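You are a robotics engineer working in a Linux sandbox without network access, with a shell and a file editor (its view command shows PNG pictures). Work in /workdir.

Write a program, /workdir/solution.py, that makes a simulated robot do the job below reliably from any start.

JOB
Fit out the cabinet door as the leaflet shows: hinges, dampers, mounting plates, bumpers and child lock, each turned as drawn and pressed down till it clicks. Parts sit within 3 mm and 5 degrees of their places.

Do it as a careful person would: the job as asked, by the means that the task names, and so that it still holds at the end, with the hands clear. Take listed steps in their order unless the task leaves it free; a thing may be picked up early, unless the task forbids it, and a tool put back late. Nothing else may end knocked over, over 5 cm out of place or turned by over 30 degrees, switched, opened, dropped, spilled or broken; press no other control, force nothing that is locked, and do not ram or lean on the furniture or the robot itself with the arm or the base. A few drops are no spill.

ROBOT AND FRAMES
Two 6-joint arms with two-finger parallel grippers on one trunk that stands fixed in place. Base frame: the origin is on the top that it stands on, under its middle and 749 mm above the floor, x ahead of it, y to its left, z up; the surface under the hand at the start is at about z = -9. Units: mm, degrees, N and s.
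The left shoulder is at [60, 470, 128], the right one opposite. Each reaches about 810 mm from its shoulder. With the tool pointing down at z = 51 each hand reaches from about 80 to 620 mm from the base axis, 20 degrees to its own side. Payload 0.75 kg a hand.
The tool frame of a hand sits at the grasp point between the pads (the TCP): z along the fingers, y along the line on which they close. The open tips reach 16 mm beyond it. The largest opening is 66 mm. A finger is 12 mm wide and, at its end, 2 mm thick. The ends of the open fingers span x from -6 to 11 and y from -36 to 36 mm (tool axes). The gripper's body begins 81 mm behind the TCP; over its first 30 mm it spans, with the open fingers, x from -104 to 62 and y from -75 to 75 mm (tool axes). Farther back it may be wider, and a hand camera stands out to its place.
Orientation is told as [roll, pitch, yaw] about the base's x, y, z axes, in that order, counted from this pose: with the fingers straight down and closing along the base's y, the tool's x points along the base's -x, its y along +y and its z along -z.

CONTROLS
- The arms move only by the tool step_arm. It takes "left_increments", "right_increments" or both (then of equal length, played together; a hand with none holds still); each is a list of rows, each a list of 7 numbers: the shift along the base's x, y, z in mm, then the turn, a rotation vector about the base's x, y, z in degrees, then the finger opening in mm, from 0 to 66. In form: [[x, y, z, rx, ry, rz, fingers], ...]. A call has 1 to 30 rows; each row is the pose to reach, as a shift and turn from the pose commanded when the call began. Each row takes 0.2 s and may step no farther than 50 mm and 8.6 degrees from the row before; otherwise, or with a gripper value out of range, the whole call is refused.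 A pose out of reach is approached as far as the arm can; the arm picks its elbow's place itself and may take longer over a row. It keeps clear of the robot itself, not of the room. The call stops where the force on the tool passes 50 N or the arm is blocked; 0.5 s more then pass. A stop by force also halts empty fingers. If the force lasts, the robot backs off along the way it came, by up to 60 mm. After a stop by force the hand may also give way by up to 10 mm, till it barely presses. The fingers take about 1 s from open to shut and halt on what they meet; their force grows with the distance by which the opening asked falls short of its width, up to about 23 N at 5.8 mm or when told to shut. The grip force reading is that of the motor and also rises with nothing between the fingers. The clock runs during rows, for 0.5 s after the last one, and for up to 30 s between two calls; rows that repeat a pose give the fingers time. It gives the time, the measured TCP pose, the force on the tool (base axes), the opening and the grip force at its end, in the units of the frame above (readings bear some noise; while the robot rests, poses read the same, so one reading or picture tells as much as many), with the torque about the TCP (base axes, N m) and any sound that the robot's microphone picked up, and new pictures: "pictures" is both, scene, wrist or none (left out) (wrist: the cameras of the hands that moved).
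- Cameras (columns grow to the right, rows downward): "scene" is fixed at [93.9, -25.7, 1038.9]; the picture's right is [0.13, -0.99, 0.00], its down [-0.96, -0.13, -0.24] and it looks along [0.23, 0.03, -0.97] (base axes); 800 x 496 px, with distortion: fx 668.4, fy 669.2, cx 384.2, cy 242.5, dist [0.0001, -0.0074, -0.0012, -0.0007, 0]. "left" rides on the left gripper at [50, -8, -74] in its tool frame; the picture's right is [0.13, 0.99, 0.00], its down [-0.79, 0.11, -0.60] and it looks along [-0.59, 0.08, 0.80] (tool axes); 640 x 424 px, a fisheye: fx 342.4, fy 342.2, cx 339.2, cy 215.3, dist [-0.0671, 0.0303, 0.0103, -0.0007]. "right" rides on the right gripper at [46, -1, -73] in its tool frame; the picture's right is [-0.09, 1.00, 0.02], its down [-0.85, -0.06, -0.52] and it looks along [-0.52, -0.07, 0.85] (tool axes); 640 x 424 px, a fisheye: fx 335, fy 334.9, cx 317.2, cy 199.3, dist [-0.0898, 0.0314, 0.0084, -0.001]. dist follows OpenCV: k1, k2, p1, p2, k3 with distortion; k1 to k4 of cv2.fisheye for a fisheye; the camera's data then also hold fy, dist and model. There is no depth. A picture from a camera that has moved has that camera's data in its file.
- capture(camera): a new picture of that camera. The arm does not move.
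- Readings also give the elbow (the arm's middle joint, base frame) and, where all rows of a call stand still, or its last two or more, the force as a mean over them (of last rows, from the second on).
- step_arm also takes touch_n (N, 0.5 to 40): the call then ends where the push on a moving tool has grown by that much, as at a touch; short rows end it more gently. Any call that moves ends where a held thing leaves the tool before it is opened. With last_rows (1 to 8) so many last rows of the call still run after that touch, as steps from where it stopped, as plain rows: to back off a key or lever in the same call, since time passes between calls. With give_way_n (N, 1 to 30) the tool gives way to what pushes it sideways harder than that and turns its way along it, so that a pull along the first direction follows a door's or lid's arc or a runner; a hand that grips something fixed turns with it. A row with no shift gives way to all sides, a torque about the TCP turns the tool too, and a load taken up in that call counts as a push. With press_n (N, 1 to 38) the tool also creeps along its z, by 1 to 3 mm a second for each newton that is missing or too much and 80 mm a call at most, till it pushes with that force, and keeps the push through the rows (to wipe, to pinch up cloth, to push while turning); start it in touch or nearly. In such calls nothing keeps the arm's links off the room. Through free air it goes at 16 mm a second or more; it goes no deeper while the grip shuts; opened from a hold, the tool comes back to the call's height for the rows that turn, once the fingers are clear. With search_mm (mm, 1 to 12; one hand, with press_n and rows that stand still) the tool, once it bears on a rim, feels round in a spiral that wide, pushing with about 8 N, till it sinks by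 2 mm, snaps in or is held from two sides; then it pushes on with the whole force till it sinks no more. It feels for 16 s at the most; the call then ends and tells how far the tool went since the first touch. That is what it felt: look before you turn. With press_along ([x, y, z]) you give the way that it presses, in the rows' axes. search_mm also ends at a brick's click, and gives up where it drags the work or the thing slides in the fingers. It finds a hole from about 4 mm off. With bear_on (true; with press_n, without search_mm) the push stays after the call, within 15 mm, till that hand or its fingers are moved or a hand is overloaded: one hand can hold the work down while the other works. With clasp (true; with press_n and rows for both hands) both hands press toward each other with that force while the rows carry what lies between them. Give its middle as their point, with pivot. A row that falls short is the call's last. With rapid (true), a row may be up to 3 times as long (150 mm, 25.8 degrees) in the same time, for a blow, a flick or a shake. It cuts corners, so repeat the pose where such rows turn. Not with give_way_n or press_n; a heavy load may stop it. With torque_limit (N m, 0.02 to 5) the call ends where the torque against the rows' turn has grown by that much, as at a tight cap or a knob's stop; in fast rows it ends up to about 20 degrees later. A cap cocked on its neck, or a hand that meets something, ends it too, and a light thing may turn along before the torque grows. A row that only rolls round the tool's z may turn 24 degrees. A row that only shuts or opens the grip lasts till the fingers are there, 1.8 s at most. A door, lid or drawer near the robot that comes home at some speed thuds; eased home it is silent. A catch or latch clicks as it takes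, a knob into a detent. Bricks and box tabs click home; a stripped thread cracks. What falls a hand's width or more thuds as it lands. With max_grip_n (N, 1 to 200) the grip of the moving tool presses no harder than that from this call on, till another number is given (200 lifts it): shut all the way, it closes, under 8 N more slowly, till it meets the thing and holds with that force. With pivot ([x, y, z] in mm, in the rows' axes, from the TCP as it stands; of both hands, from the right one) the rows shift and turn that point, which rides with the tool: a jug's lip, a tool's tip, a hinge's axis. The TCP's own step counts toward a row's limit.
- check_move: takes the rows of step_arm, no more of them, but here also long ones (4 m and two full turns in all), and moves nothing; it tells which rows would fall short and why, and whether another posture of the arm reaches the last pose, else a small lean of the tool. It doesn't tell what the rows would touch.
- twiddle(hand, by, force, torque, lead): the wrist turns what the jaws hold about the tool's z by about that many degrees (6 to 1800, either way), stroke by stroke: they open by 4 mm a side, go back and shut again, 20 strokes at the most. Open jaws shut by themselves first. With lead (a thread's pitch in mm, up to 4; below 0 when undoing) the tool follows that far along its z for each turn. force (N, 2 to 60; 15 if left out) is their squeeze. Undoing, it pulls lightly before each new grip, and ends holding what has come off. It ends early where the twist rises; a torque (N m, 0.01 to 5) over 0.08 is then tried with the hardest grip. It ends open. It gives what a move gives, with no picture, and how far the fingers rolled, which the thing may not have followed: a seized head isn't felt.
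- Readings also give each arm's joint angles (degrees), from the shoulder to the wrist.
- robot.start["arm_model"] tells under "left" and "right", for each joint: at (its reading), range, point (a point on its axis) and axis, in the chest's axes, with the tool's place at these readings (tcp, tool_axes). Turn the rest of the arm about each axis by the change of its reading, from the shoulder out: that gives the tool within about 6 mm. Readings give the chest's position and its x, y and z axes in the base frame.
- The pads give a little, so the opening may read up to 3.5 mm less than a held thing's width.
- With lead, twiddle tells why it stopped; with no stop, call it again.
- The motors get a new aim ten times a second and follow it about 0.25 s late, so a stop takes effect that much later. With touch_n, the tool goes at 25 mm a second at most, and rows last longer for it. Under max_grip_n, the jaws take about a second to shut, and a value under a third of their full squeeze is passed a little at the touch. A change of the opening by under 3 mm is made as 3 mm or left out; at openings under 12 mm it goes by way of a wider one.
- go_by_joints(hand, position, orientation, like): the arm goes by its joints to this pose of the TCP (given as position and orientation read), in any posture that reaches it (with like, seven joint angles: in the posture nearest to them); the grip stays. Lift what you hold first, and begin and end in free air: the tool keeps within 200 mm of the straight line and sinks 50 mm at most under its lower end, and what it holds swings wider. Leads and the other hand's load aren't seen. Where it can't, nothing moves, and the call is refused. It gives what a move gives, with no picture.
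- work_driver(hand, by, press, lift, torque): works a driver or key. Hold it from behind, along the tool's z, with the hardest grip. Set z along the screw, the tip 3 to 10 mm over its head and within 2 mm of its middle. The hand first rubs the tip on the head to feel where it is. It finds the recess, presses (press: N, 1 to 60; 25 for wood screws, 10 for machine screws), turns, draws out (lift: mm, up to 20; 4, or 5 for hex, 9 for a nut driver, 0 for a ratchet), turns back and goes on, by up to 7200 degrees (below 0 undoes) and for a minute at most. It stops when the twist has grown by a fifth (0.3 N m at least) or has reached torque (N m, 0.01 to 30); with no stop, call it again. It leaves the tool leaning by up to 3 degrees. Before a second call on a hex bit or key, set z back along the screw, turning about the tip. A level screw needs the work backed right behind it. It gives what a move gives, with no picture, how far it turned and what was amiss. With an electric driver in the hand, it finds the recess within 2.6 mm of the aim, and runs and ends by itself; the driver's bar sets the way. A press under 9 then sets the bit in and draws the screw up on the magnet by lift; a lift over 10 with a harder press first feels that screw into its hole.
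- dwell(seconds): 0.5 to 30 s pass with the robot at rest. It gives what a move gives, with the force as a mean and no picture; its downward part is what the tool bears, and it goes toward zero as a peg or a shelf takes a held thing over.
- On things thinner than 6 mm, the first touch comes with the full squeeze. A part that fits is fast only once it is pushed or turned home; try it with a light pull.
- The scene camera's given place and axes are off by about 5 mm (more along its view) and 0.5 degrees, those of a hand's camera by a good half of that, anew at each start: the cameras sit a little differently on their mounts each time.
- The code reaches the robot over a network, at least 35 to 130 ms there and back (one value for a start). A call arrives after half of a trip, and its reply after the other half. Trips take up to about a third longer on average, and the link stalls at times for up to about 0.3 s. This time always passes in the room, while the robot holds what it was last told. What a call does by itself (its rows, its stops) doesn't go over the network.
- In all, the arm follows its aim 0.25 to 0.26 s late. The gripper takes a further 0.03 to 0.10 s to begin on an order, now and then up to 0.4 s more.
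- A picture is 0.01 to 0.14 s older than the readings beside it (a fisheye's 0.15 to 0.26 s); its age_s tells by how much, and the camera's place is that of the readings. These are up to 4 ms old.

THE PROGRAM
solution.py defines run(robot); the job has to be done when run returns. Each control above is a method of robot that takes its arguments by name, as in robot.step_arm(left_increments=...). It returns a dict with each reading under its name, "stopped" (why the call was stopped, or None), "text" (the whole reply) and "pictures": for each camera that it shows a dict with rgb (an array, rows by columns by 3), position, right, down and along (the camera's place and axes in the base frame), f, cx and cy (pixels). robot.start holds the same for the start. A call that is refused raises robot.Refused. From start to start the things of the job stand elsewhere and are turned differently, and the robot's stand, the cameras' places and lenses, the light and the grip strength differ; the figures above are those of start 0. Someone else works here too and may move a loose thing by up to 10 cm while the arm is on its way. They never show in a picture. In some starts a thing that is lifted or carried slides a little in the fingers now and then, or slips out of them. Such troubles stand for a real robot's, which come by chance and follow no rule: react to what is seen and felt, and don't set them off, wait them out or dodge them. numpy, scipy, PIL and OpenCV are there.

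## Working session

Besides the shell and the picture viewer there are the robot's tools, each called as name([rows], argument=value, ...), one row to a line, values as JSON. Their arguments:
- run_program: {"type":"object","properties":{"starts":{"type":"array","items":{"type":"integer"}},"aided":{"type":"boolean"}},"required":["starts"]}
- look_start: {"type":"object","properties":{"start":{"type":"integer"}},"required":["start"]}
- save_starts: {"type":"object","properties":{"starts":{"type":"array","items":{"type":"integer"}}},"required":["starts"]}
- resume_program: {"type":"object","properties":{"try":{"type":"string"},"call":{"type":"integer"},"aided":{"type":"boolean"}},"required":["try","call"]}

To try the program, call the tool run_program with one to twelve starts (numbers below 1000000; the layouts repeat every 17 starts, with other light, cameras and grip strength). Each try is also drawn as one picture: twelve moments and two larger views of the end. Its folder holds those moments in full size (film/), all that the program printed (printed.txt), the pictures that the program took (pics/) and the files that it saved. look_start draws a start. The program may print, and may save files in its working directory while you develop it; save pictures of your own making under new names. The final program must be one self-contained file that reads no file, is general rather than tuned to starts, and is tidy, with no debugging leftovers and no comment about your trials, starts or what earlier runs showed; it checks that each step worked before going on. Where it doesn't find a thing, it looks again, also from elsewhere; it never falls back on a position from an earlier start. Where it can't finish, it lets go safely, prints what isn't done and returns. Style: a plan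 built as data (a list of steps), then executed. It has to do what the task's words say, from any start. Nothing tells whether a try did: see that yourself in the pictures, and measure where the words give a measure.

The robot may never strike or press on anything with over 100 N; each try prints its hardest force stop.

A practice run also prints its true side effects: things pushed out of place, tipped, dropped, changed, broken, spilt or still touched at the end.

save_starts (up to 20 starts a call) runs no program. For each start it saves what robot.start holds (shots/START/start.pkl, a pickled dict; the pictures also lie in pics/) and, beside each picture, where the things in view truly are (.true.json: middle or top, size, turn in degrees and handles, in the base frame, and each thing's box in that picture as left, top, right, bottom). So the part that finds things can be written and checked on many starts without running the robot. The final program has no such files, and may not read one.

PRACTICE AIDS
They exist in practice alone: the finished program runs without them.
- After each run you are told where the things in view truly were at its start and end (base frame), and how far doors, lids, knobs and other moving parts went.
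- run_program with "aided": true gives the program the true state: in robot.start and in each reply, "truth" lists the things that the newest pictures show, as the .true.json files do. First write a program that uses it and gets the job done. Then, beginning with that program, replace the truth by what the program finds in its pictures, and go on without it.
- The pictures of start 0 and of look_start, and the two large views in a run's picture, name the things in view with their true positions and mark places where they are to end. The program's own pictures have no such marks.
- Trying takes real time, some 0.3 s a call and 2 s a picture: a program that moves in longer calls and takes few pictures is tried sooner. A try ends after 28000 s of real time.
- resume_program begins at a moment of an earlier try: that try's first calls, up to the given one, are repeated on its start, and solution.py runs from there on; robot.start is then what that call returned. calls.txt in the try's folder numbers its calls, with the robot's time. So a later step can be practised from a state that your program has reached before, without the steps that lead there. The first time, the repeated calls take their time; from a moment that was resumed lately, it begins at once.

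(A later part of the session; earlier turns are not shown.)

```bash
cd /workdir && cat src/60_arm.py src/70_world.py
```

```text
# ---------------------------------------------------------------- moving an arm

class Trouble(Exception):
    """A step did not go as planned."""


class Arm:
    """One arm, moved by its true pose; its soft joints are led by their sag and friction."""

    GAINS = np.radians([43, 265, 227, 78, 37, 10.4]) * 1000      # N mm per degree

    def __init__(self, robot, side):
        self.robot, self.side, self.calibration = robot, side, None
        self.linkage = Linkage(side)
        self.reply = robot.start
        self.aim = self.goal = read_tool(robot.start, side)
        self.opening = 66.0
        self.load, self.grasp = None, None
        self.halted, self.clicks, self.pops = False, 0, []
        self.ways = np.ones(6)
        self.learnt = {1: np.zeros(6), -1: np.zeros(6)}

    @property
    def joints(self):
        return self.linkage.joints(read_tool(self.reply, self.side))

    @property
    def tool(self):
        return self.pose_at(self.joints)

    @property
    def gap(self):
        return self.reply[self.side + "_finger_gap"]

    @property
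    def force(self):
        return np.array(self.reply[self.side + "_wrist_force"])

    def solve(self, T):
        return self.calibration.joints(self.side, T)

    def pose_at(self, q):
        return self.calibration.tool(self.side, q)

    def raised(self, q, height):
        """The posture with the tool that much higher, drawn in where the arm is too short for it."""
        T = shifted(self.linkage.tool(q), height * Z)
        return np.clip(self.linkage.joints(T, self.linkage.SPAN), self.linkage.LOW, self.linkage.HIGH)

    def anchor(self):
        """Makes the commanded pose known, by commanding one outright just above the present one."""
        self.aim = self.goal = self.linkage.tool(self.raised(self.joints, 12))
        orientation = Rotation.from_matrix(self.aim[:3, :3] @ TOOL_DOWN).as_euler("xyz", degrees=True)
        self.reply = self.robot.go_by_joints(hand=self.side, position=self.aim[:3, 3].tolist(),
                                             orientation=orientation.tolist(),
                                             like=self.reply[self.side + "_joint angles"])
        self.halted = False

    def free(self):
        """Lifts the tool clear after a halt, as nearly as that can be done, and anchors it."""
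        self.settle()
        self.aim = read_tool(self.reply, self.side)
        with contextlib.suppress(Trouble):
            self.follow([self.raised(self.joints, height) for height in (15, 30, 45)], 10)
        self.anchor()

    def halt(self, reason):
        """Gives up a move, after which the commanded pose is no longer known."""
        self.halted = True
        raise Trouble(f"the {self.side} arm stopped: {reason}")

    def check_arrival(self, mm):
        note("m%.0f" % apart(self.goal, read_tool(self.reply, self.side))[0]) if apart(self.goal, read_tool(self.reply, self.side))[0] > 0.6 * mm else 0  #D
        if np.greater(apart(self.goal, read_tool(self.reply, self.side)), (mm, 5)).any():
            self.halt("it does not get where it should")

    def take(self, reply):
        """Takes over a call's readings; counts the clicks of parts going home and notes where one came out."""
        self.reply = reply
        heard = " ".join(line for line in reply["text"].splitlines() if line.startswith("heard"))
        self.clicks += "snap" in heard
        self.pops += [apply(self.tool, TIP)] * ("pop" in heard)

    def settle(self):
        """Lets the arm's swinging die down."""
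        for _ in range(5):
            before = self.tool
            self.take(self.robot.dwell(seconds=0.5))
            if apart(before, self.tool)[0] < 0.6:
                return

    def lead(self, q, ways):
        """Degrees by which each joint's command has to lead it while it moves that way."""
        T, points, axes = self.linkage.chain(q)
        weights = [(1, 8, points[1:3].mean(0)), (2, 10, points[2:4].mean(0)), (4, 8, apply(T, -110 * Z))]
        load = sum((np.arange(6) <= last) * weight * (np.cross(centre - points, -Z) * axes).sum(1) / 1000
                   for last, weight, centre in weights)
        sag = load * [0, 0.145, 0.145, 0.65, 0.55, 0]
        friction = abs(load) * [0, 0.065, 0.05, 0, 0, 0] + [0.24, 0.2, 0.17, 0.06, 0.08, 0.2]
        return ways * friction - sag + np.where(ways > 0, self.learnt[1], self.learnt[-1])

    def send(self, aims):
        """Commands a row for each of these joint aims."""
        for first in range(0, len(aims), 25):
            batch = [self.linkage.tool(q) for q in aims[first:first + 25]]
            rows = [np.r_[T[:3, 3] - self.aim[:3, 3], np.degrees(rotvec(T[:3, :3] @ self.aim[:3, :3].T)),
                          self.opening].tolist() for T in batch]
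            try:
                self.take(self.robot.step_arm(**{self.side + "_increments": rows}))
            except self.robot.Refused as refusal:
                self.halt(refusal)
            self.aim = batch[-1]
            if self.reply["stopped"]:
                self.halt(self.reply["stopped"])

    def between(self, start, end, mm=40, degrees=7):
        """Evenly spaced postures after start, up to end, in steps that a row may take."""
        for count in itertools.count(1):
            steps = np.linspace(start, np.clip(end, self.linkage.LOW - 6, self.linkage.HIGH + 6), count + 1)
            poses = [self.linkage.tool(q) for q in steps]
            if all(np.less(apart(a, b), (mm, degrees)).all() for a, b in zip(poses, poses[1:])):
                return list(steps[1:])

    def follow(self, postures, mm=40, learn=False):
        """Moves through these postures; what it misses the last one by can improve the lead."""
        aims, before = [self.linkage.joints(self.aim)], self.joints
        for q in postures:
            moving = abs(q - before) > 0.03
            self.ways = np.where(moving, np.sign(q - before), self.ways)
            aims += self.between(aims[-1], q + self.lead(q, self.ways), mm)
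            before = q
        self.goal = self.linkage.tool(before)
        self.send(aims[1:] + aims[-1:] * learn)
        self.check_arrival(10 if learn else 30)
        for way, learnt in self.learnt.items():
            learnt += (learn & moving & (self.ways == way)) * 0.4 * np.clip(before - self.joints, -0.4, 0.4)

    def slide(self, T, mm=12):
        """Moves the tool along a straight line."""
        start, step = self.tool, offset_of(T, self.tool)
        count = 1 + int(np.linalg.norm(step[:3]) / mm)
        self.follow([self.solve(nudged(start, step * (i + 1) / count)) for i in range(count)], 25)

    def creep(self, tools):
        """Moves through poses a few millimetres apart, getting more exact with each."""
        for T in tools:
            self.follow([self.solve(T)], 10, learn=True)

    def push(self, T, force=0.0, point=TIP):
        """Comes down to a pose, where a point of the tool is to push down with that force."""
        q = self.solve(T)
        rate = self.solve(shifted(T, -Z)) - q
        self.ways = np.where(abs(rate) > 0.02, np.sign(rate), self.ways)
        strain = np.degrees(-force * self.linkage.jacobian(q, point)[2]) / self.GAINS
        self.send(self.between(self.linkage.joints(self.aim), q + self.lead(q, self.ways) + strain, 3))

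    def grip(self, opening):
        self.opening = float(np.clip(opening, 0, 66))
        self.send([self.linkage.joints(self.aim)] * 3)


# ---------------------------------------------------------------- the work place

@dataclass(eq=False)
class Thing:
    """Something on the table; the pose of an arm's load is in the tool frame."""
    kind: str
    shape: Shape
    pose: np.ndarray
    clicked: bool = False
    presses: int = 0

    @property
    def centre(self):
        return apply(self.pose, self.shape.centre)

    def gaps(self, cloud, far=25.0):
        """Distance to each of these balls, up to far."""
        local, gaps = (cloud[:, :3] - self.pose[:3, 3]) @ self.pose[:3, :3], np.full(len(cloud), far)
        near = (abs(local - self.shape.centre) - self.shape.half).max(1) - cloud[:, 3] < far
        if near.any():
            gaps[near] = np.minimum(self.shape.distance(local[near]) - cloud[near, 3], far)
        return gaps

    def hides(self, points, eye):
        back = inverse(self.pose)
        return self.shape.hides(apply(back, points), apply(back, eye), 0)


@functools.cache
def finger_screen(gap):
    return Shape(fingers(gap) + finger_roots(gap), spacing=30)


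def placed(cloud, T):
    return np.c_[apply(T, cloud[:, :3]), cloud[:, 3]]


class World:
    """What is known of the table, and the ways of looking at it and of moving over it."""

    CRUISE = 122.0
    PARKED = np.array([-5.0, -15, 105, 0, 90, 0])

    def __init__(self, robot):
        self.robot, self.working = robot, None
        self.arms = [Arm(robot, side) for side in SIDES]
        self.forget()

    def forget(self):
        self.calibration = Calibration(self.robot.start)
        for arm in self.arms:
            arm.calibration = self.calibration
        self.slabs, self.parts, self.searched, self.failures = {}, [], [], []
        self.fixtures = [Thing("robot", Shape([rod((x, y, -20), (x, y, top), radius, "black")], spacing=500), np.eye(4))
                         for x, y, top, radius in ROBOT_COLUMNS]
        self.scale, self.shapes, self.stale = 0.0, {}, False
        self.surveys = []       # what each survey has left lacking
        self.refresh()

    @property
    def table(self):
        return self.calibration["table"][0]

    @property
    def door(self):
        return next((slab for slab in self.slabs.values() if slab.kind == "door"), None)

    @property
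    def things(self):
        return [*self.slabs.values(), *self.parts, *self.fixtures]

    def refresh(self):
        """Takes over the calibration's newest scale and places."""
        if abs(self.calibration["scale"][0] - self.scale) > 4e-4:
            self.scale = self.calibration["scale"][0]
            self.shapes = {kind: nominal_shape(kind).scaled(self.scale) for kind in MODELS}
        for name, slab in self.slabs.items():
            slab.shape, slab.pose = self.shapes[slab.kind], self.calibration.slab(name)

    def add_slab(self, kind, T):
        name = f"{kind} {len(self.calibration.blocks)}"
        self.calibration.declare(name, [T[0, 3], T[1, 3], heading(T)], [60, 60, 20])
        self.slabs[name] = Thing(kind, self.shapes[kind], T)
        return name

    def name_of(self, slab):
        return next(name for name in self.slabs if self.slabs[name] is slab)

    def shift(self, slab, T):
        """Gives a slab a new pose, together with the parts on it."""
        for part in self.parts:
            if (abs(apply(inverse(slab.pose), part.centre)) < slab.shape.half + 6)[:2].all():
                part.pose = T @ inverse(slab.pose) @ part.pose
        slab.pose = T

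    @contextlib.contextmanager
    def without(self, part):
        self.parts.remove(part)
        try:
            yield
        finally:
            self.parts.append(part)

    def look(self, arm):
        arm.settle()
        picture = self.robot.capture(camera=arm.side)["pictures"][arm.side]
        view = self.posed(View(picture, arm.side, arm.joints, arm.gap))
        if arm.load:
            view.screens.append((arm.load.shape, view.tool @ arm.load.pose, 1.0))
        return view

    def posed(self, view):
        """The view, with its camera placed by the newest calibration."""
        view.tool = self.calibration.tool(view.side, view.joints)
        view.camera = view.tool @ self.calibration.mount(view.side)
        view.screens = [(finger_screen(round(view.gap)), view.tool, 1.0)]
        return view

    def screened(self, view, *exposed):
        """The view with all the known things but these as screens."""
        things = [thing for thing in self.things if thing not in exposed]
        return view.varied(screens=view.screens + [(thing.shape, thing.pose, 0.3) for thing in things])

    def sight(self, view, name, fit):
        """Feeds a slab's fit to the calibration."""
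        self.calibration.add(view.side, view.joints, name, view.camera, fit, self.scale)
        self.refresh()
        self.posed(view)

    def floor(self, places):
        """The height of the table or slab at each place."""
        heights = np.full(np.shape(places)[:-1], self.table)
        for slab in self.slabs.values():
            local = (np.asarray(places)[..., :2] - slab.pose[:2, 3]) @ slab.pose[:2, :2]
            for solid in slab.shape.solids:
                low, high = solid.points.min(0), solid.points.max(0)
                inside = ((local > low[:2]) & (local < high[:2])).all(-1)
                heights = np.maximum(heights, self.table + high[2] * inside)
        return heights

    def gaps(self, cloud):
        """Distance from each ball of a cloud to the table and to all that stands on it."""
        return np.min([cloud[:, 2] - cloud[:, 3] - self.table] + [thing.gaps(cloud) for thing in self.things], axis=0)

    def clearance(self, cloud):
        return self.gaps(cloud).min()

    def nearest_arm(self, place):
        return min(self.arms, key=lambda arm: np.linalg.norm(arm.linkage.shoulder - place))

    def searches(self, spot):
        """For each search of a spot that was in vain, whether something like a part showed all the same."""
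        return [hint for other, hint in self.searched if np.linalg.norm((spot - other)[:2]) < 14]

    def lacking(self):
        """The kinds of part, largest first, of which one is not accounted for."""
        known = [thing.kind for thing in self.things + [arm.load for arm in self.arms if arm.load]]
        return [kind for kind, count in COUNTS.items() if known.count(kind) < count]

    @staticmethod
    def cloud(arm):
        """The hand with its load, in the tool frame."""
        hand = hand_cloud(round(max(arm.gap, arm.opening)))
        return hand if arm.load is None else np.vstack([hand, placed(arm.load.shape.cloud, arm.load.pose)])

    def aloft(self, arm, q, height):
        """The posture, raised till all of the hand is that high over the table."""
        cloud = self.cloud(arm)
        for _ in range(4):
            lack = self.table + height - (apply(arm.pose_at(q), cloud[:, :3])[:, 2] - cloud[:, 3]).min()
            q = arm.raised(q, lack) if lack > 2 else q
        return q

    def route(self, arm, goal, height, swing, folded):
        """The postures up, across and down to a goal; on the way the arm may swing outward and fold in."""
        ends = [self.aloft(arm, q, height) for q in (arm.joints, goal)]
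        stops = [np.r_[q[0] - swing, q[1:]] for q in ends]
        if folded:
            stops[1:1] = [np.r_[q[0], self.PARKED[1:5], q[5]] for q in stops]
        legs = [(a, b) for a, b in itertools.pairwise([ends[0], *stops, ends[1]]) if (a != b).any()]
        across = ends[:1] + [self.aloft(arm, q, height) for a, b in legs for q in arm.between(a, b, 38, 6.5)]
        up, down = ([arm.raised(low, rise) for rise in np.arange(22, (arm.pose_at(high) - arm.pose_at(low))[2, 3], 22)]
                    for low, high in zip((arm.joints, goal), ends))
        return up, across, down[::-1] + [goal]

    def travel(self, arm, goal):
        """Moves to a posture over the tops of the things, once the other arm is out of the way."""
        if self.working not in (None, arm):
            self.park(self.working)
        self.working, cloud = arm, self.cloud(arm)

        def room(postures):
            return min(self.clearance(placed(cloud, arm.pose_at(q))) for q in postures)

        if apart(arm.tool, arm.pose_at(goal))[0] < 150 and room(arm.between(arm.joints, goal, 12, 5)) >= 22:
            return arm.follow([goal], 30)
        for swing, folded, rise in itertools.product((0, 12), (False, True), (0, 60)):
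            up, across, down = self.route(arm, goal, self.CRUISE + rise, swing, folded)
            if room(across) >= min(12, room([across[0], across[-1]]) - 3) and room(down) > -2:
                return arm.follow(up + across + down, 24 if arm.load else 46)
        raise Trouble(f"the {arm.side} arm has no free way")

    def park(self, arm):
        self.travel(arm, self.PARKED)
        self.working = None
```

```bash
cd /workdir && cat src/84_handling.py src/90_job.py
```

```text
# ---------------------------------------------------------------- taking, setting down and pressing parts

def check_grip(arm):
    if arm.gap < max(arm.grasp.width * (0.5 if arm.grasp.rough else 0.9) - 2.5, 1.5):
        kind, arm.load = arm.load.kind, None
        raise Trouble(f"the {kind} has slipped out of the {arm.side} hand")


def fit_load(arm, view):
    """The load's fit as it was held, turned or shifted across the line of sight, or else slid down."""
    shape, T = arm.load.shape, view.tool @ arm.load.pose
    sight = unit(TIP - apply(inverse(view.tool), view.eye))
    across, down = unit(np.cross(Y, sight)), unit(view.tool[2, 1] * view.tool[:3, 1] - Z)
    pinch = inverse(arm.load.pose) @ pose(np.c_[across, np.cross(sight, across), sight], TIP)
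    play, turns = (1, 8) if arm.grasp.rough else (0.5, (0.7, 5, 1))
    fits = [fit_shape(shape, T, [view], stiffness(0.03, 0.1, pinch), (2,))]
    for degrees, mm in itertools.product((0, -10, 10), (0, -3.5, 3.5)):
        guess = T @ pinch @ pose(turn(Y, degrees), mm * X) @ inverse(pinch)
        fits.append(fit_shape(shape, guess, [view], stiffness((3, play, 0.1), turns, pinch), (8, 5, 3, 2)))
    if fits[0].score < max(0.5, 0.8 * max(fit.score for fit in fits)):
        slack = stiffness((3, play, 3), turns, pinch)
        for drop, mm in itertools.product(np.arange(0, 0.7 * shape.radius, 4), (0, -3.5, 3.5)):
            guess = shifted(T, drop * down + mm * view.tool[:3, :3] @ across)
            fits.append(fit_shape(shape, guess, [view], slack, (12, 8, 5, 3, 2)))
    note("still %.2f/%d" % (fits[0].score, fits[0].merit))  #D
    return max(fits, key=lambda fit: fit.merit + 2 * (fit is fits[0]) - sum(apart(fit.pose @ pinch, T @ pinch)) / 3)


def check_load(world, arm, view):
    """Checks that the load is still there and, if it shows well enough, how it sits between the fingers."""
    check_grip(arm)
    load, bare = arm.load, view.varied(screens=view.screens[:1])
    view = bare.varied(screens=bare.screens + [(part.shape, part.pose, 1.5) for part in world.parts])
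    whole, shown = (Trace(load.shape, view.tool @ load.pose, each, 0).weights.sum() for each in (bare, view))
    if shown < max(23, 0.85 * whole):
        say("load hidden", round(shown), round(whole))  #D
        return
    fit, tip = fit_load(arm, view), pose(None, TIP)
    slip = apart(inverse(fit.pose) @ view.tool @ tip, inverse(load.pose) @ tip)
    say("load", "%.2f/%d" % (fit.score, fit.merit), degs(offset_of(inverse(fit.pose) @ view.tool @ tip, inverse(load.pose) @ tip)) if sum(slip) > .3 else "", "gap", arm.gap)  #D
    keep("load", [view], world, kind=load.kind, pose=fit.pose, before=view.tool @ load.pose)  #D
    if fit.merit > 0:
        load.pose = inverse(view.tool) @ fit.pose
        if np.greater(slip, (4, 6)).any():
            raise Trouble(f"the {load.kind} has slid in the fingers")
    elif not arm.grasp.rough and fit.evidence < 0:
        arm.grasp.rough = True
        raise Trouble(f"the {load.kind} sits askew in the fingers")


def approach(world, arm, aim):
    """Brings the tool to the pose that aim() gives, checking from above and from there that all is as it was."""
    for height in (world.CRUISE, 0):
        q = world.aloft(arm, arm.solve(aim()), height)
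        if not height or arm.pose_at(q)[2, 3] > aim()[2, 3] + 15:
            world.travel(arm, q)
            view = world.look(arm)
            watch(world, [view])
            if arm.load:
                check_load(world, arm, view)
    return view


def withdraw(arm, opening):
    arm.grip(opening)
    arm.slide(backed(arm.tool, RETREAT), 8)


def pick(world, hold, part):
    """Takes a part and lifts it clear; for one that hardly stands out, the fingertips go right down to the face."""
    arm, grasp = hold.arm, hold.grasp
    arm.opening, part.pose = hold.opening, hold.place.pose
    view = approach(world, arm, lambda: backed(part.pose @ grasp.pose, RETREAT))
    upright = pose(part.pose[:3, :3].T, part.shape.centre)
    fit = fit_shape(part.shape, part.pose, [world.screened(view, part)], stiffness((0.5, 0.5, 0.05), (0.3, 0.3, 1), upright), (5, 3, 2))
    say("pick", "%.2f/%d" % (fit.score, fit.merit), degs(offset_of(fit.pose @ upright, part.pose @ upright)))  #D
    keep("pick", [view], world, kind=part.kind, pose=fit.pose)  #D
    if fit.merit < -4:
        raise Trouble(f"the {part.kind} has been moved")
    if fit.merit > 3:
        part.pose = fit.pose
    arm.creep(backed(part.pose @ grasp.pose, distance) for distance in (26, 21, 16, 11, 7, 3.5, 0))
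    tips = apply(part.pose @ grasp.pose, hand_cloud(round(hold.opening))[:20, :3])
    if grasp.rough and (height := (tips[:, 2] - world.floor(tips)).min()) < 4:
        for depth in (height / 2, height + 1):
            arm.push(shifted(part.pose @ grasp.pose, -depth * Z), 1)
    say("  at", degs(offset_of(arm.tool @ pose(None, TIP), part.pose @ grasp.pose @ pose(None, TIP))), arm.force)  #D
    arm.grip(0)
    say("  shut", degs(offset_of(arm.tool @ pose(None, TIP), part.pose @ grasp.pose @ pose(None, TIP))), arm.force, "gap %.1f/%.1f" % (arm.gap, grasp.width))  #D
    if arm.gap < 1.5:
        world.searched.append((part.centre, True))
        if len(world.searches(part.centre)) % 2 == 0:
            world.parts.remove(part)
        withdraw(arm, hold.opening)
        raise Trouble(f"the fingers missed the {part.kind}")
    world.parts.remove(part)
    miss = offset_of(arm.tool, part.pose @ grasp.pose) * [1, 0, 1, 0, 1, 0]
    arm.load = Thing(part.kind, part.shape, inverse(nudged(grasp.pose, miss)))
    arm.grasp = replace(grasp, width=arm.gap + 1, rough=grasp.rough or not -4 < arm.gap - grasp.width < 1.2)
    arm.slide(shifted(arm.tool, 35 * Z), 5)


def load_offset(arm, goal):
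    return (arm.tool @ arm.load.pose - goal)[:3, 3]


def over(arm, goal, height):
    """The tool's pose with the load that high over a goal."""
    return shifted(goal, height * Z) @ inverse(arm.load.pose)


def beside(arm, goal):
    """The load's pose next to a goal in a hole."""
    return goal @ pose(None, HANDLING[arm.load.kind].aside)


def touch_down(arm, goal, heights):
    """Lowers the load through these heights over a goal till something bears it; returns the height that it has then."""
    for height in heights:
        arm.push(over(arm, goal, height))
        if load_offset(arm, goal)[2] > height + 2.8:
            break
    return load_offset(arm, goal)[2]


def gauge(world, arm, mouth, depth):
    """Touches the load down beside its hole, which tells how far along the line of sight it sits, unless it slides in."""
    rim = beside(arm, mouth)
    arm.creep(over(arm, rim, height) for height in (14, 10, 7, 4))
    height = touch_down(arm, rim, (1.5, -0.5, -2.5, -4.5))
    if height < -1.7:
        height = 0 if np.linalg.norm(load_offset(arm, mouth)[:2]) < 2 else touch_down(arm, rim, (-6.5, -8.5))
    touch = arm.tool
    sight = unit(mouth[:3, 3] - depth * Z - apply(touch, world.calibration.mount(arm.side)[:3, 3]))
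    say("  gauge", load_offset(arm, rim), "sight %.2f" % sight[2], arm.force)  #D
    arm.slide(shifted(touch, 10 * Z))
    if abs(height) > 2:
        check_load(world, arm, world.look(arm))
        height = (touch @ arm.load.pose - rim)[2, 3]
    if abs(height) > 7:
        arm.grasp.rough = True
        raise Trouble(f"the {arm.load.kind} does not meet the rim of its hole")
    arm.load.pose = shifted(arm.load.pose, -height * (sight / min(sight[2], -0.5) * LEVEL + Z) @ touch[:3, :3])
    arm.slide(over(arm, mouth, 10), 3)


def drive(arm, goal, depth):
    """Pushes the load, which has entered its hole, as far as it goes gently; returns whether that is far enough.

    It bears slightly towards -y, because a plate's channel is open on the other side."""
    force, clicks, offset, relief = 0, arm.clicks, load_offset(arm, goal), np.zeros(3)
    while force < np.interp(offset[2], (4, 12, 20), (11, 7.5, 4)) and arm.clicks == clicks and offset[2] > 2.2:
        height = max(offset[2] - min(depth / 5, 5), 1)
        bearing = -0.03 * (depth - height) * goal[:3, 1]
        arm.push(over(arm, shifted(goal, bearing + relief), height), force, arm.load.pose[:3, 3])
        before, offset = offset, load_offset(arm, goal) - bearing
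        force += 3.5 * (before[2] - offset[2] < 1)
        note("%d:%.1f(%.1f,%.1f)" % (force, offset[2], *(offset @ goal[:3, :2])))  #D
        if np.linalg.norm(offset[:2]) > 3.5:
            break
        if np.linalg.norm(offset[:2]) > 1:
            relief = np.clip(relief - 0.5 * offset * LEVEL, -2.5, 2.5)
    return arm.clicks > clicks or -2.5 < offset[2] < 2.5 + min(depth / 4, 4) and np.linalg.norm(offset[:2]) < 3


def insert(world, arm, goal, depth):
    """Taps the load down wherever its hole is likeliest to be, until it goes in."""
    mouth, clicks = shifted(goal, depth * Z), arm.clicks
    offsets = np.array([(x, y, 0) for x in np.arange(-4, 4.1, 0.25) for y in np.arange(-4, 4.1, 0.25)])
    odds = (1 + (offsets ** 2).sum(1) / 2) ** -2.5

    def catch(offset):
        return 0.9 * np.exp(-(np.linalg.norm((offsets - offset)[:, :2], axis=1) / 0.85) ** 4)

    gauge(world, arm, mouth, depth)
    for tap in range(1, 13):
        offset = max(offsets, key=lambda offset: odds @ catch(offset))
        aim = shifted(mouth, offset)
        arm.creep(over(arm, aim, height) for height in (7.5, 5, 3, 1.2))
        height = touch_down(arm, aim, (-1.5, -4.5))
        odds *= 1 - catch(load_offset(arm, mouth))
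        say("  tap", offset[:2], load_offset(arm, mouth), degs(offset_of(arm.tool @ arm.load.pose, mouth))[3:], arm.force)  #D
        sunk = height < -1.2
        if arm.clicks > clicks or sunk and drive(arm, shifted(goal, (offset + load_offset(arm, goal) * LEVEL) / 2), depth):
            return
        arm.slide(shifted(arm.tool, (10 + 6 * sunk - load_offset(arm, mouth)[2]) * Z), 6)
        check_grip(arm)
        if sunk or tap % 4 == 0:
            check_load(world, arm, world.look(arm))
    raise Trouble(f"the {arm.load.kind} does not go in")


def set_down(world, hold):
    """Puts the load in its place and lets go of it."""
    arm, place, clicks = hold.arm, hold.place, hold.arm.clicks
    goal = place.tracker()
    approach(world, arm, lambda: over(arm, beside(arm, goal()) if place.depth else goal(), place.depth + 18))
    if place.depth:
        insert(world, arm, goal(), place.depth)
    else:
        arm.creep(over(arm, goal(), height) for height in (13, 9, 5))
        touch_down(arm, goal(), np.arange(2, -40, -2))
    say("  down", load_offset(arm, goal()), arm.force, "clicks", arm.clicks - clicks)  #D
    arm.push(arm.tool)
    part, arm.load = replace(arm.load, pose=arm.tool @ arm.load.pose), None
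    world.parts.append(part)
    try:
        withdraw(arm, hold.opening)
    finally:
        if place.final and arm.clicks > clicks:
            part.pose, part.clicked = goal(), True


def press(world, hold, part):
    """Presses a part down with the shut fingertips, ever harder, till it clicks or proves to be home already."""
    arm, seat, clicks = hold.arm, hold.place.tracker(), hold.arm.clicks
    arm.opening = 0.0
    approach(world, arm, lambda: shifted(seat(), 25 * Z) @ hold.grasp.pose)
    home, proud = seat() @ hold.grasp.pose, np.clip(part.pose[2, 3] - seat()[2, 3], 1, None)
    arm.creep(shifted(home, (proud + height) * Z) for height in (15, 11, 7, 4, 1.5))
    part.presses += 1
    landing, relief = arm.tool[:3, 3], np.zeros(3)
    for force in range(2, 64, 4):
        arm.push(shifted(home, relief + proud * Z), force)
        proud = min(proud, arm.tool[2, 3] - home[2, 3])
        landing = arm.tool[:3, 3] if force < 8 else landing
        relief += np.clip(landing - arm.tool[:3, 3], -1.5, 1.5) * LEVEL
        note("%d:%.1f" % (force, arm.tool[2, 3] - home[2, 3]) + "(%.1f,%.1f)" % tuple((arm.tool[:3, 3] - landing)[:2]) * int(force > 20))  #D
        if arm.clicks > clicks or proud < -3 or np.linalg.norm(arm.force) > 42:
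            break
    say("press", arm.side, "tilt %d" % angle(home[:3, 2], -Z), (arm.tool - home)[:3, 3], arm.force, "clicks", arm.clicks - clicks)  #D
    arm.push(shifted(home, max(proud, 0) * Z))
    try:
        arm.slide(shifted(home, 25 * Z), 8)
    finally:
        if arm.clicks > clicks or part.presses > 1 and -1.5 < proud < 0.4 * (part.presses - 1):
            part.pose, part.clicked = seat(), True
    if not part.clicked:
        raise Trouble(f"the {part.kind} does not click")


# ---------------------------------------------------------------- the job

def seat_of(world, kind, index):
    T = world.door.pose @ pose(None, np.multiply(SEATS[kind][index], world.scale))
    return Place(T, 0, HANDLING[kind].depth * world.scale, world.door, True)


def sits(part, seat, height):
    """Whether a part stands in a seat, turned as it should be and at most that much too high."""
    offset = (part.pose - seat.pose)[:3, 3]
    degrees = angle(part.pose[:3, 2], Z) if part.kind == "bumper" else apart(part.pose, seat.pose)[1]
    return np.linalg.norm(offset[:2]) < 2.5 and -2.5 < offset[2] < height and degrees < 9


def choose_part(world, kind, index):
    """The part for a seat, such that the ways of all parts of its kind are short."""
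    seats = [seat_of(world, kind, i).pose[:3, 3] for i in range(COUNTS[kind])]
    parts = [part for part in world.parts if part.kind == kind]

    def effort(order):
        ways = [np.linalg.norm(part.pose[:3, 3] - seat) for part, seat in zip(order, seats) if part]
        return sum(way ** 2 - 1e6 * (way < 8) for way in ways)

    return min(itertools.permutations(parts + [None] * (len(seats) - len(parts))), key=effort)[index]


def obstacle(world, part, seat):
    """A loose part that lies too near a seat, if any."""
    cloud = placed(part.shape.cloud, seat.pose)
    return next((other for other in world.parts if other is not part and not other.clicked and other.gaps(cloud).min() < 6), None)


def get_bearings(world):
    """Calibrates both arms on the door, and finds the leaflet, the boards and the parts."""
    world.forget()
    for arm in world.arms[::-1]:
        world.park(arm)
    for arm in world.arms:
        arm.anchor()
    slanted = [view for arm in world.arms for view in calibrate(world, arm)]
    slanted = list(map(world.posed, slanted))
    verify_calibration(world, slanted)
    world.fixtures.append(find_leaflet(world, slanted))
    views = [view for arm in world.arms[::-1] for view in overflight(world, arm)]
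    watch(world, views)
    find_boards(world, views)
    for view in views:
        resight(world, world.posed(view))
    say("bearings", "scale %.3f" % world.scale, world.door.centre.round(), len(world.slabs), len(world.calibration.sightings))  #D
    keep("survey", views, world)  #D
    seek_parts(world, list(map(world.posed, views)))
    store(world)  #D


def has_bearings(world):
    return bool(world.surveys)


def attempt(world, action, hold, *details):
    """Acts with a hold; if that goes wrong, the hold counts as worse from then on."""
    world.failures.append(hold.tool)
    action(world, hold, *details)
    world.failures.pop()


def put_aside(world, arm):
    """Sets an arm's load down on a free spot."""
    arm.grasp.rough = True
    check_load(world, arm, world.look(arm))
    attempt(world, set_down, plan_release(world, arm, seat_of(world, arm.load.kind, -1)))


def fit_part(world, kind, index):
    """Does whatever is next to get a part into this seat."""
    if arm := next((arm for arm in world.arms if arm.load), None):
        if arm.load.kind != kind:
            return put_aside(world, arm)
        check_load(world, arm, world.look(arm))
        return attempt(world, set_down, plan_release(world, arm, seat_of(world, kind, index)))
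    if not choose_part(world, kind, index):
        survey(world)
    if not (part := choose_part(world, kind, index)):
        raise Trouble(f"no {kind} is to be seen")
    if not (part := examine(world, part.centre, part)):
        raise Trouble(f"the {kind} is not where it was")
    seat = seat_of(world, kind, index)
    if sits(part, seat, 0.7 * seat.depth) and part.presses < 3:
        return attempt(world, press, plan_press(world, part, seat), part)
    if (other := obstacle(world, part, seat)) and (other := examine(world, other.centre, other)):
        hold = plan_pick(world, other, seat_of(world, other.kind, -1))
        attempt(world, pick, hold, other)
        return put_aside(world, hold.arm)
    return attempt(world, pick, plan_pick(world, part, seat_of(world, kind, index)), part)


def is_fitted(world, kind, index):
    return any(part.kind == kind and part.clicked and sits(part, seat_of(world, kind, index), 1) for part in world.parts)


def clear_hands(world):
    for arm in world.arms:
        if arm.load:
            put_aside(world, arm)
    if world.working:
        world.park(world.working)


def hands_are_clear(world):
    return not world.working and not any(arm.load for arm in world.arms)


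def recover(world):
    """Frees an arm that was stopped, and brings what is known of the things up to date."""
    for arm in world.arms:
        if arm.halted:
            arm.free()
        for place, part in itertools.product(arm.pops, world.parts):
            if np.linalg.norm(part.centre - place) < 80:
                part.clicked, part.presses = False, int(part.clicked)
        arm.pops.clear()
    while has_bearings(world) and (world.stale or world.lacking() and world.surveys.count(world.lacking()) < 2):
        survey(world)


@dataclass(frozen=True)
class Step:
    """A step of the job: work does whatever is next for it, done tells whether it holds."""
    name: str
    work: Callable
    done: Callable
    details: tuple = ()


PLAN = [
    Step("find the door and its parts", get_bearings, has_bearings),
    Step("fit the first hinge", fit_part, is_fitted, ("hinge", 0)),
    Step("fit the second hinge", fit_part, is_fitted, ("hinge", 1)),
    Step("fit the first damper", fit_part, is_fitted, ("damper", 0)),
    Step("fit the second damper", fit_part, is_fitted, ("damper", 1)),
    Step("fit the first mounting plate", fit_part, is_fitted, ("plate", 0)),
    Step("fit the second mounting plate", fit_part, is_fitted, ("plate", 1)),
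    Step("fit the first bumper", fit_part, is_fitted, ("bumper", 0)),
    Step("fit the second bumper", fit_part, is_fitted, ("bumper", 1)),
    Step("fit the child lock", fit_part, is_fitted, ("lock", 0)),
]
FINISH = [Step("let go and take the hands clear", clear_hands, hands_are_clear)]
PATIENCE, SETBACK = 60, 3       # the tries that a step may use up, and how many more a trouble counts for


def execute(world, plan):
    """Works at the first step that does not hold, as long as there is one; returns those that had to be left."""
    tries = collections.Counter()
    while (left := [step for step in plan if not step.done(world, *step.details)]) and tries[left[0]] < PATIENCE:
        step = left[0]
        tries[step] or say("=====", step.name)  #D
        tries[step] += 1
        try:
            recover(world)
            step.work(world, *step.details)
        except (Trouble, world.robot.Refused, ValueError) as trouble:
            tries[step] += SETBACK
            print(f"{step.name}: {trouble}")
            troubled(trouble)  #D
    return left


def run(robot):
    robot = spy(robot)  #D
    world = World(robot)
    restore(world)  #D
    left = execute(world, PLAN) + execute(world, FINISH)
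    say("END", len(left))  #D
    print("Not done: " + "; ".join(step.name for step in left) if left else "The door is fitted out.")
```

```bash
cd /workdir && cat src/72_calibrate.py src/74_survey.py
```

```text
# ---------------------------------------------------------------- finding the door and calibrating on it

def fit_mount(calibration, views):
    """Corrects a hand camera's place on its bracket by where it sees the open fingers."""
    side, shape = views[0].side, Shape(fingers(views[0].gap))
    shape.lengths[shape.points[:, 2] < -38] = 0
    views = [view.varied(camera=calibration.brackets[side], screens=[]) for view in views]
    best = Fit(np.eye(4))
    for spacing in (5, 8):
        for shift in itertools.product(range(-1, 2), range(-1, 2), range(-2, 3)):
            fit = fit_shape(shape, pose(None, np.multiply(shift, spacing)), views, stiffness(5, 0.3), (20, 12, 6, 3, 2), np.eye(4))
            best = max(best, fit, key=lambda fit: fit.score)
        if best.score > 0.78:
            break
    calibration.mounts[side] = inverse(best.pose) @ calibration.brackets[side]


def door_guesses(world, view):
    """Poses that the door may have, by each blue patch of its label's size."""
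    red, _, blue = np.log(view.smooth + 8).transpose(2, 0, 1)
    blueness = cv2.GaussianBlur(blue - red, (0, 0), 1.5)
    mask = cv2.morphologyEx(blueness, cv2.MORPH_TOPHAT, np.ones((71, 71))) > 0.3
    mask = cv2.morphologyEx((mask & (blueness > 0.1)).astype(np.uint8), cv2.MORPH_CLOSE, np.ones((5, 5)))
    for outline in cv2.findContours(mask, cv2.RETR_EXTERNAL, cv2.CHAIN_APPROX_NONE)[0]:
        points = view.on_plane(outline[:, 0], world.table + 16)[:, :2].astype(np.float32)
        centre, size, yaw = cv2.minAreaRect(points)
        if 52 < max(size) < 92 and 16 < min(size) < 36 and cv2.contourArea(points) > 0.65 * size[0] * size[1]:
            for flip in (0, 180):
                yield pose(turn(Z, yaw + flip + 90 * (size[1] > size[0])), (*centre, world.table)) @ pose(None, 2 * Y)


def spot_door(world, view):
    """The door's fit in one picture, from its label alone."""
    fits = [Fit(np.eye(4))]
    for T in door_guesses(world, view):
        for depth in (-0.08, 0, 0.08):
            guess = shifted(T, depth * (T[:3, 3] - view.eye))
            fits.append(fit_shape(world.shapes["door"], guess, [view], stiffness(25, 5), (24, 16, 10, 6, 3, 2), T))
    return max(fits, key=lambda fit: fit.support)


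def viewpoint(world, arm, target, distance, yaw, lean=0.0, roll=0.0, row=18.0):
    """The tool's pose to look at a target; yaw counts from the arm's own direction, row from the fingers'."""
    outward = target - arm.linkage.shoulder
    rotation = turn(Z, np.degrees(np.arctan2(outward[1], outward[0]))) @ turn(Y, -lean) @ turn(X, roll) @ turn(Z, yaw) @ TOOL_DOWN
    aim = world.calibration.mount(arm.side)[:3, 3] + distance * turn(Y, -row)[:, 2]
    return pose(rotation, target - rotation @ aim)


def resight(world, view):
    """Improves the calibration with each slab that shows well in a view."""
    for name, slab in world.slabs.items():
        views = [world.screened(view, slab)]
        if Trace(slab.shape, slab.pose, views[0], 2).weights.sum() > 60:
            fit = fit_shape(slab.shape, slab.pose, views, stiffness((1, 1, 0.2), (0.05, 0.05, 0.15)), (8, 5, 3))
            fit = fit_shape(slab.shape, fit.pose, views, stiffness(6, 1.5), (2, 2))
            if fit.score > 0.5:
                world.sight(view, name, fit)


def calibrate(world, arm):
    """Finds the door and learns the arm's errors by looking at it from many postures."""
    stances = [(300, 0, 10, 0), (250, 80, 0, 0), (270, 100, 30, 20), (230, 20, 25, 30),
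               (340, -20, 35, 0), (230, -30, 20, -30), (270, -110, 30, -15), (250, -75, 0, 0)]
    views = []

    def look(target, distance, yaw, lean, roll):
        for share in np.linspace(0, 1, 11):
            q = arm.solve(viewpoint(world, arm, target + share * 120 * X, distance, yaw, lean, (1 - share) * roll))
            q = world.aloft(arm, arm.raised(q, 0), world.CRUISE + 15)
            if world.clearance(placed(world.cloud(arm), arm.pose_at(q))) >= 25:
                break
        world.travel(arm, q)
        views.append(world.look(arm))
        return views[-1]

    places = [(320, 20, 0), (220, 0, 0), (420, 0, 0), (320, -200 * SIDES[arm.side], 0)]
    for target in [world.door.centre] + places if world.door else places:
        view = look(target, *stances[0])
        fit_mount(world.calibration, views)
        fit = spot_door(world, world.posed(view))
        if fit.score > 0.6 and fit.support > 80:
            break
    else:
        raise Trouble("the door is not to be seen")
    name = world.name_of(world.door) if world.door else world.add_slab("door", fit.pose)
    for stance in stances[1:]:
        look(fit.pose[:3, 3], *stance)
    fit_mount(world.calibration, views)
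    for view in map(world.posed, views):
        door = world.door
        guess = swung(door.shape, door.pose, view)
        fits = [spot_door(world, view), fit_shape(door.shape, guess, [view], stiffness(10, 3), (12, 8, 5, 3, 2))]
        fit = max((fit for fit in fits if apart(fit.pose, door.pose)[1] < 20), key=lambda fit: fit.support, default=None)
        if fit and fit.score > 0.55:
            world.sight(view, name, fit)
    return views


def verify_calibration(world, views):
    """Checks that the door shows where it should in nearly all of each arm's views, as the fingers do."""
    for side in SIDES:
        fits = [fit_shape(world.door.shape, world.door.pose, [view], stiffness(0.3, 0.1), (3, 2)) for view in views if view.side == side]
        say("verify", *("%.2f" % fit.score for fit in fits))  #D
        if sum(fit.score > 0.5 for fit in fits) < 7 or abs(world.calibration[side + " mount"]).max() > 1.2:
            raise Trouble(f"the door's pictures from the {side} hand do not agree")


def overflight(world, arm):
    """Pictures from above of all of the table that the arm reaches, from other places with each survey."""
    swing, twist = ((0, 0), (8, 50), (-8, -50))[len(world.surveys) % 3]
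    rings = [(520, (70, 48, 26)), (425, (-6, 16, 38, 59, 80)), (320, (82, 54, 26, -2)), (215, (-22, 12, 46, 80))]
    views = []
    if arm.load is None:
        arm.opening = 66.0
    for radius, bearings in rings:
        for bearing in bearings:
            facing = turn(Z, (bearing + swing) * SIDES[arm.side])
            place = np.r_[(arm.linkage.shoulder + radius * facing[:, 0])[:2], world.table + 200]
            T = pose(facing @ turn(Y, 6) @ turn(Z, twist) @ TOOL_DOWN, place)
            if world.clearance(placed(world.cloud(arm), T)) >= 25:
                world.travel(arm, arm.raised(arm.solve(T), 0))
                views.append(world.look(arm))
    return views


# ---------------------------------------------------------------- finding the boards and the leaflet

class Chart:
    """A grid over the table; its rows run along y and its columns along x."""

    CELL = 2.0

    def __init__(self, low=(0, -660), high=(660, 660)):
        self.places = np.stack(np.meshgrid(*(np.arange(a, b, self.CELL) for a, b in zip(low, high))), -1)

    def points(self, heights):
        return np.dstack([self.places, heights * np.ones(self.places.shape[:2])])

    def over(self, thing, margin):
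        """The cells on a thing's footprint."""
        local = apply(inverse(thing.pose), self.points(thing.centre[2])) - thing.shape.centre
        return (abs(local) - thing.shape.half).max(2) < margin

    def edges(self, views, plane, feature=np.array):
        """The edges that the views agree on in the xy plane of a pose, as vectors of twice their normal's angle."""
        points, total, count = apply(plane, self.points(0)), 0, 0.5
        for view in views:
            seen = view.sees(points.reshape(-1, 3)).reshape(*points.shape[:2], 1)
            image = feature(np.log(view.colours(view.project(points)) + 8))
            slope = np.atleast_3d(cv2.Sobel(image, -1, 1, 0) + 1j * cv2.Sobel(image, -1, 0, 1))
            doubled = (slope ** 2).mean(2) / ((abs(slope) ** 2).mean(2) + 0.05)
            total, count = total + seen * np.dstack([doubled.real, doubled.imag]), count + seen
        return (total / count).astype(np.float32)

    def match(self, edges, points, tangents, yaws):
        """The place and yaw at which an outline agrees best with the edges, and how well."""
        half = int(np.linalg.norm(points[:, :2], axis=1).max() / self.CELL) + 2
        padded, results = np.pad(edges, ((half, half), (half, half), (0, 0))), []
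        for yaw in yaws:
            cells = ((points @ turn(Z, yaw).T)[:, :2] / self.CELL).round().astype(int) + half
            doubled = 2 * (np.arctan2(tangents[:, 1], tangents[:, 0]) + np.radians(yaw + 90))
            template = np.zeros((2 * half + 1, 2 * half + 1, 2), np.float32)
            template[cells[:, 1], cells[:, 0]] = np.c_[np.cos(doubled), np.sin(doubled)] / len(points)
            _, merit, _, (column, row) = cv2.minMaxLoc(cv2.matchTemplate(padded, template, cv2.TM_CCORR))
            results.append((merit, pose(turn(Z, yaw), (*self.places[row, column], 0))))
        return max(results, key=lambda result: result[0])


def find_leaflet(world, views):
    """The leaflet as a wedge that leans back from the long edge between paper and table, and ends at its side edges."""
    chart = Chart((world.door.centre[0], -400), (720, 400))
    edges = chart.edges(views, pose(None, (world.table + 1) * Z), lambda image: image[..., 2] - image[..., 0])
    edges[chart.over(world.door, 8)] = 0
    line = np.arange(-195, 196, 3.0)[:, None] * Y
    T = shifted(chart.match(edges, line, np.tile(Y, (len(line), 1)), np.arange(-25, 25, 0.5))[1], world.table * Z)
    sheet = Chart((10, -290), (200, 290))
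    sides = -cv2.blur(sheet.edges(views, T @ pose(turn(Y, -55)))[..., 0].mean(1), (1, 3)).ravel()
    pairs = itertools.combinations(zip(sheet.places[:, 0, 1], sides), 2)
    _, low, high = max((a + b, low, high) for (low, a), (high, b) in pairs if 375 < high - low < 430)
    wedge = Solid([(x, y, z) for y in (low - 7, high + 7) for x, z in ((-4, 0), (220, 0), (175, 270), (220, 270))], "white")
    return Thing("leaflet", Shape([wedge], spacing=500), T)


def find_boards(world, views):
    """Adds the boards that show in the views and are not known yet."""
    chart, shape, top = Chart(), world.shapes[BOARDS[0]], BOARD_TOP * world.scale
    edges = chart.edges(views, pose(None, (world.table + top) * Z))
    rim = (abs(shape.points[:, 2] - top) < 0.1) & ~shape.flat
    while kinds := set(BOARDS) - {slab.kind for slab in world.slabs.values()}:
        for slab in world.slabs.values():
            edges[chart.over(slab, 4)] = 0
        _, T = chart.match(edges, shape.points[rim], shape.tangents[rim], np.arange(0, 180, 1.5))
        T = shifted(T, world.table * Z)
        near = best_views(views, apply(T, shape.corners), 8)
        fits = {(kind, flip): fit_shape(world.shapes[kind], T @ pose(turn(Z, flip)), near, stiffness((5, 5, 1), (0.2, 0.2, 3)), (6, 3, 2))
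                for kind in sorted(kinds) for flip in (0, 180)}
        (kind, _), fit = max(fits.items(), key=lambda item: item[1].score)
        if fit.score < 0.45:
            return
        world.add_slab(kind, fit.pose)


def locate(world, slab, views):
    """A slab's fit near its last place, or None if the views show too little of that."""
    shape, level = slab.shape, stiffness((5, 5, 0.02), (0.01, 0.01, 2))
    views = [world.screened(view, slab) for view in best_views(views, apply(slab.pose, shape.cloud[::9, :3]), 6)]
    still = fit_shape(shape, slab.pose, views, stiffness((1, 1, 0.02), (0.01, 0.01, 0.3)), (4, 3, 2))
    if still.support - still.merit < 12:
        return None
    fits = [fit_shape(shape, slab.pose, views, level, (14, 8, 4, 2))]
    if fits[0].score < 0.68:
        chart = Chart(slab.centre[:2] - shape.radius - 120, slab.centre[:2] + shape.radius + 120)
        top = (DOOR_TOP if slab.kind == "door" else BOARD_TOP) * world.scale
        rim = abs(shape.points[:, 2] - top) < 0.1
        edges = chart.edges(views, pose(None, (world.table + top) * Z))
        for other in set(world.slabs.values()) - {slab}:
            edges[chart.over(other, 3)] = 0
        _, T = chart.match(edges, shape.points[rim], shape.tangents[rim], heading(slab.pose) + np.arange(-45, 46, 1.5))
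        fits.append(fit_shape(shape, shifted(T, world.table * Z), views, level, (10, 6, 3, 2)))
    best = max(fits, key=lambda fit: fit.merit)
    note(slab.kind[0] + " %.2f/%d" % (still.score, still.merit))  #D
    return best if best.score > 0.55 and best.merit > max(1.2 * still.merit, 0) + 8 else still


def watch(world, views):
    """Follows the slabs' small shifts; a slab that has been moved farther calls for a new survey."""
    for slab in world.slabs.values():
        if fit := locate(world, slab, views):
            way = np.linalg.norm(apply(fit.pose, slab.shape.corners) - apply(slab.pose, slab.shape.corners), axis=1).max()
            note("%.1f" % way)  #D
            if fit.score > 0.55 and fit.merit > 15:
                world.shift(slab, fit.pose)
            if fit.score < 0.27 or way > 8:
                world.stale = True
                raise Trouble(f"the {slab.kind} has been moved")


def best_views(views, points, count):
    """The views that show most of the points from nearest by."""
    merits = [view.sees(points).mean() / np.linalg.norm(view.eye - points.mean(0)) ** 2 for view in views]
    return [views[i] for i in np.argsort(merits)[::-1][:count] if merits[i] > 0]
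```

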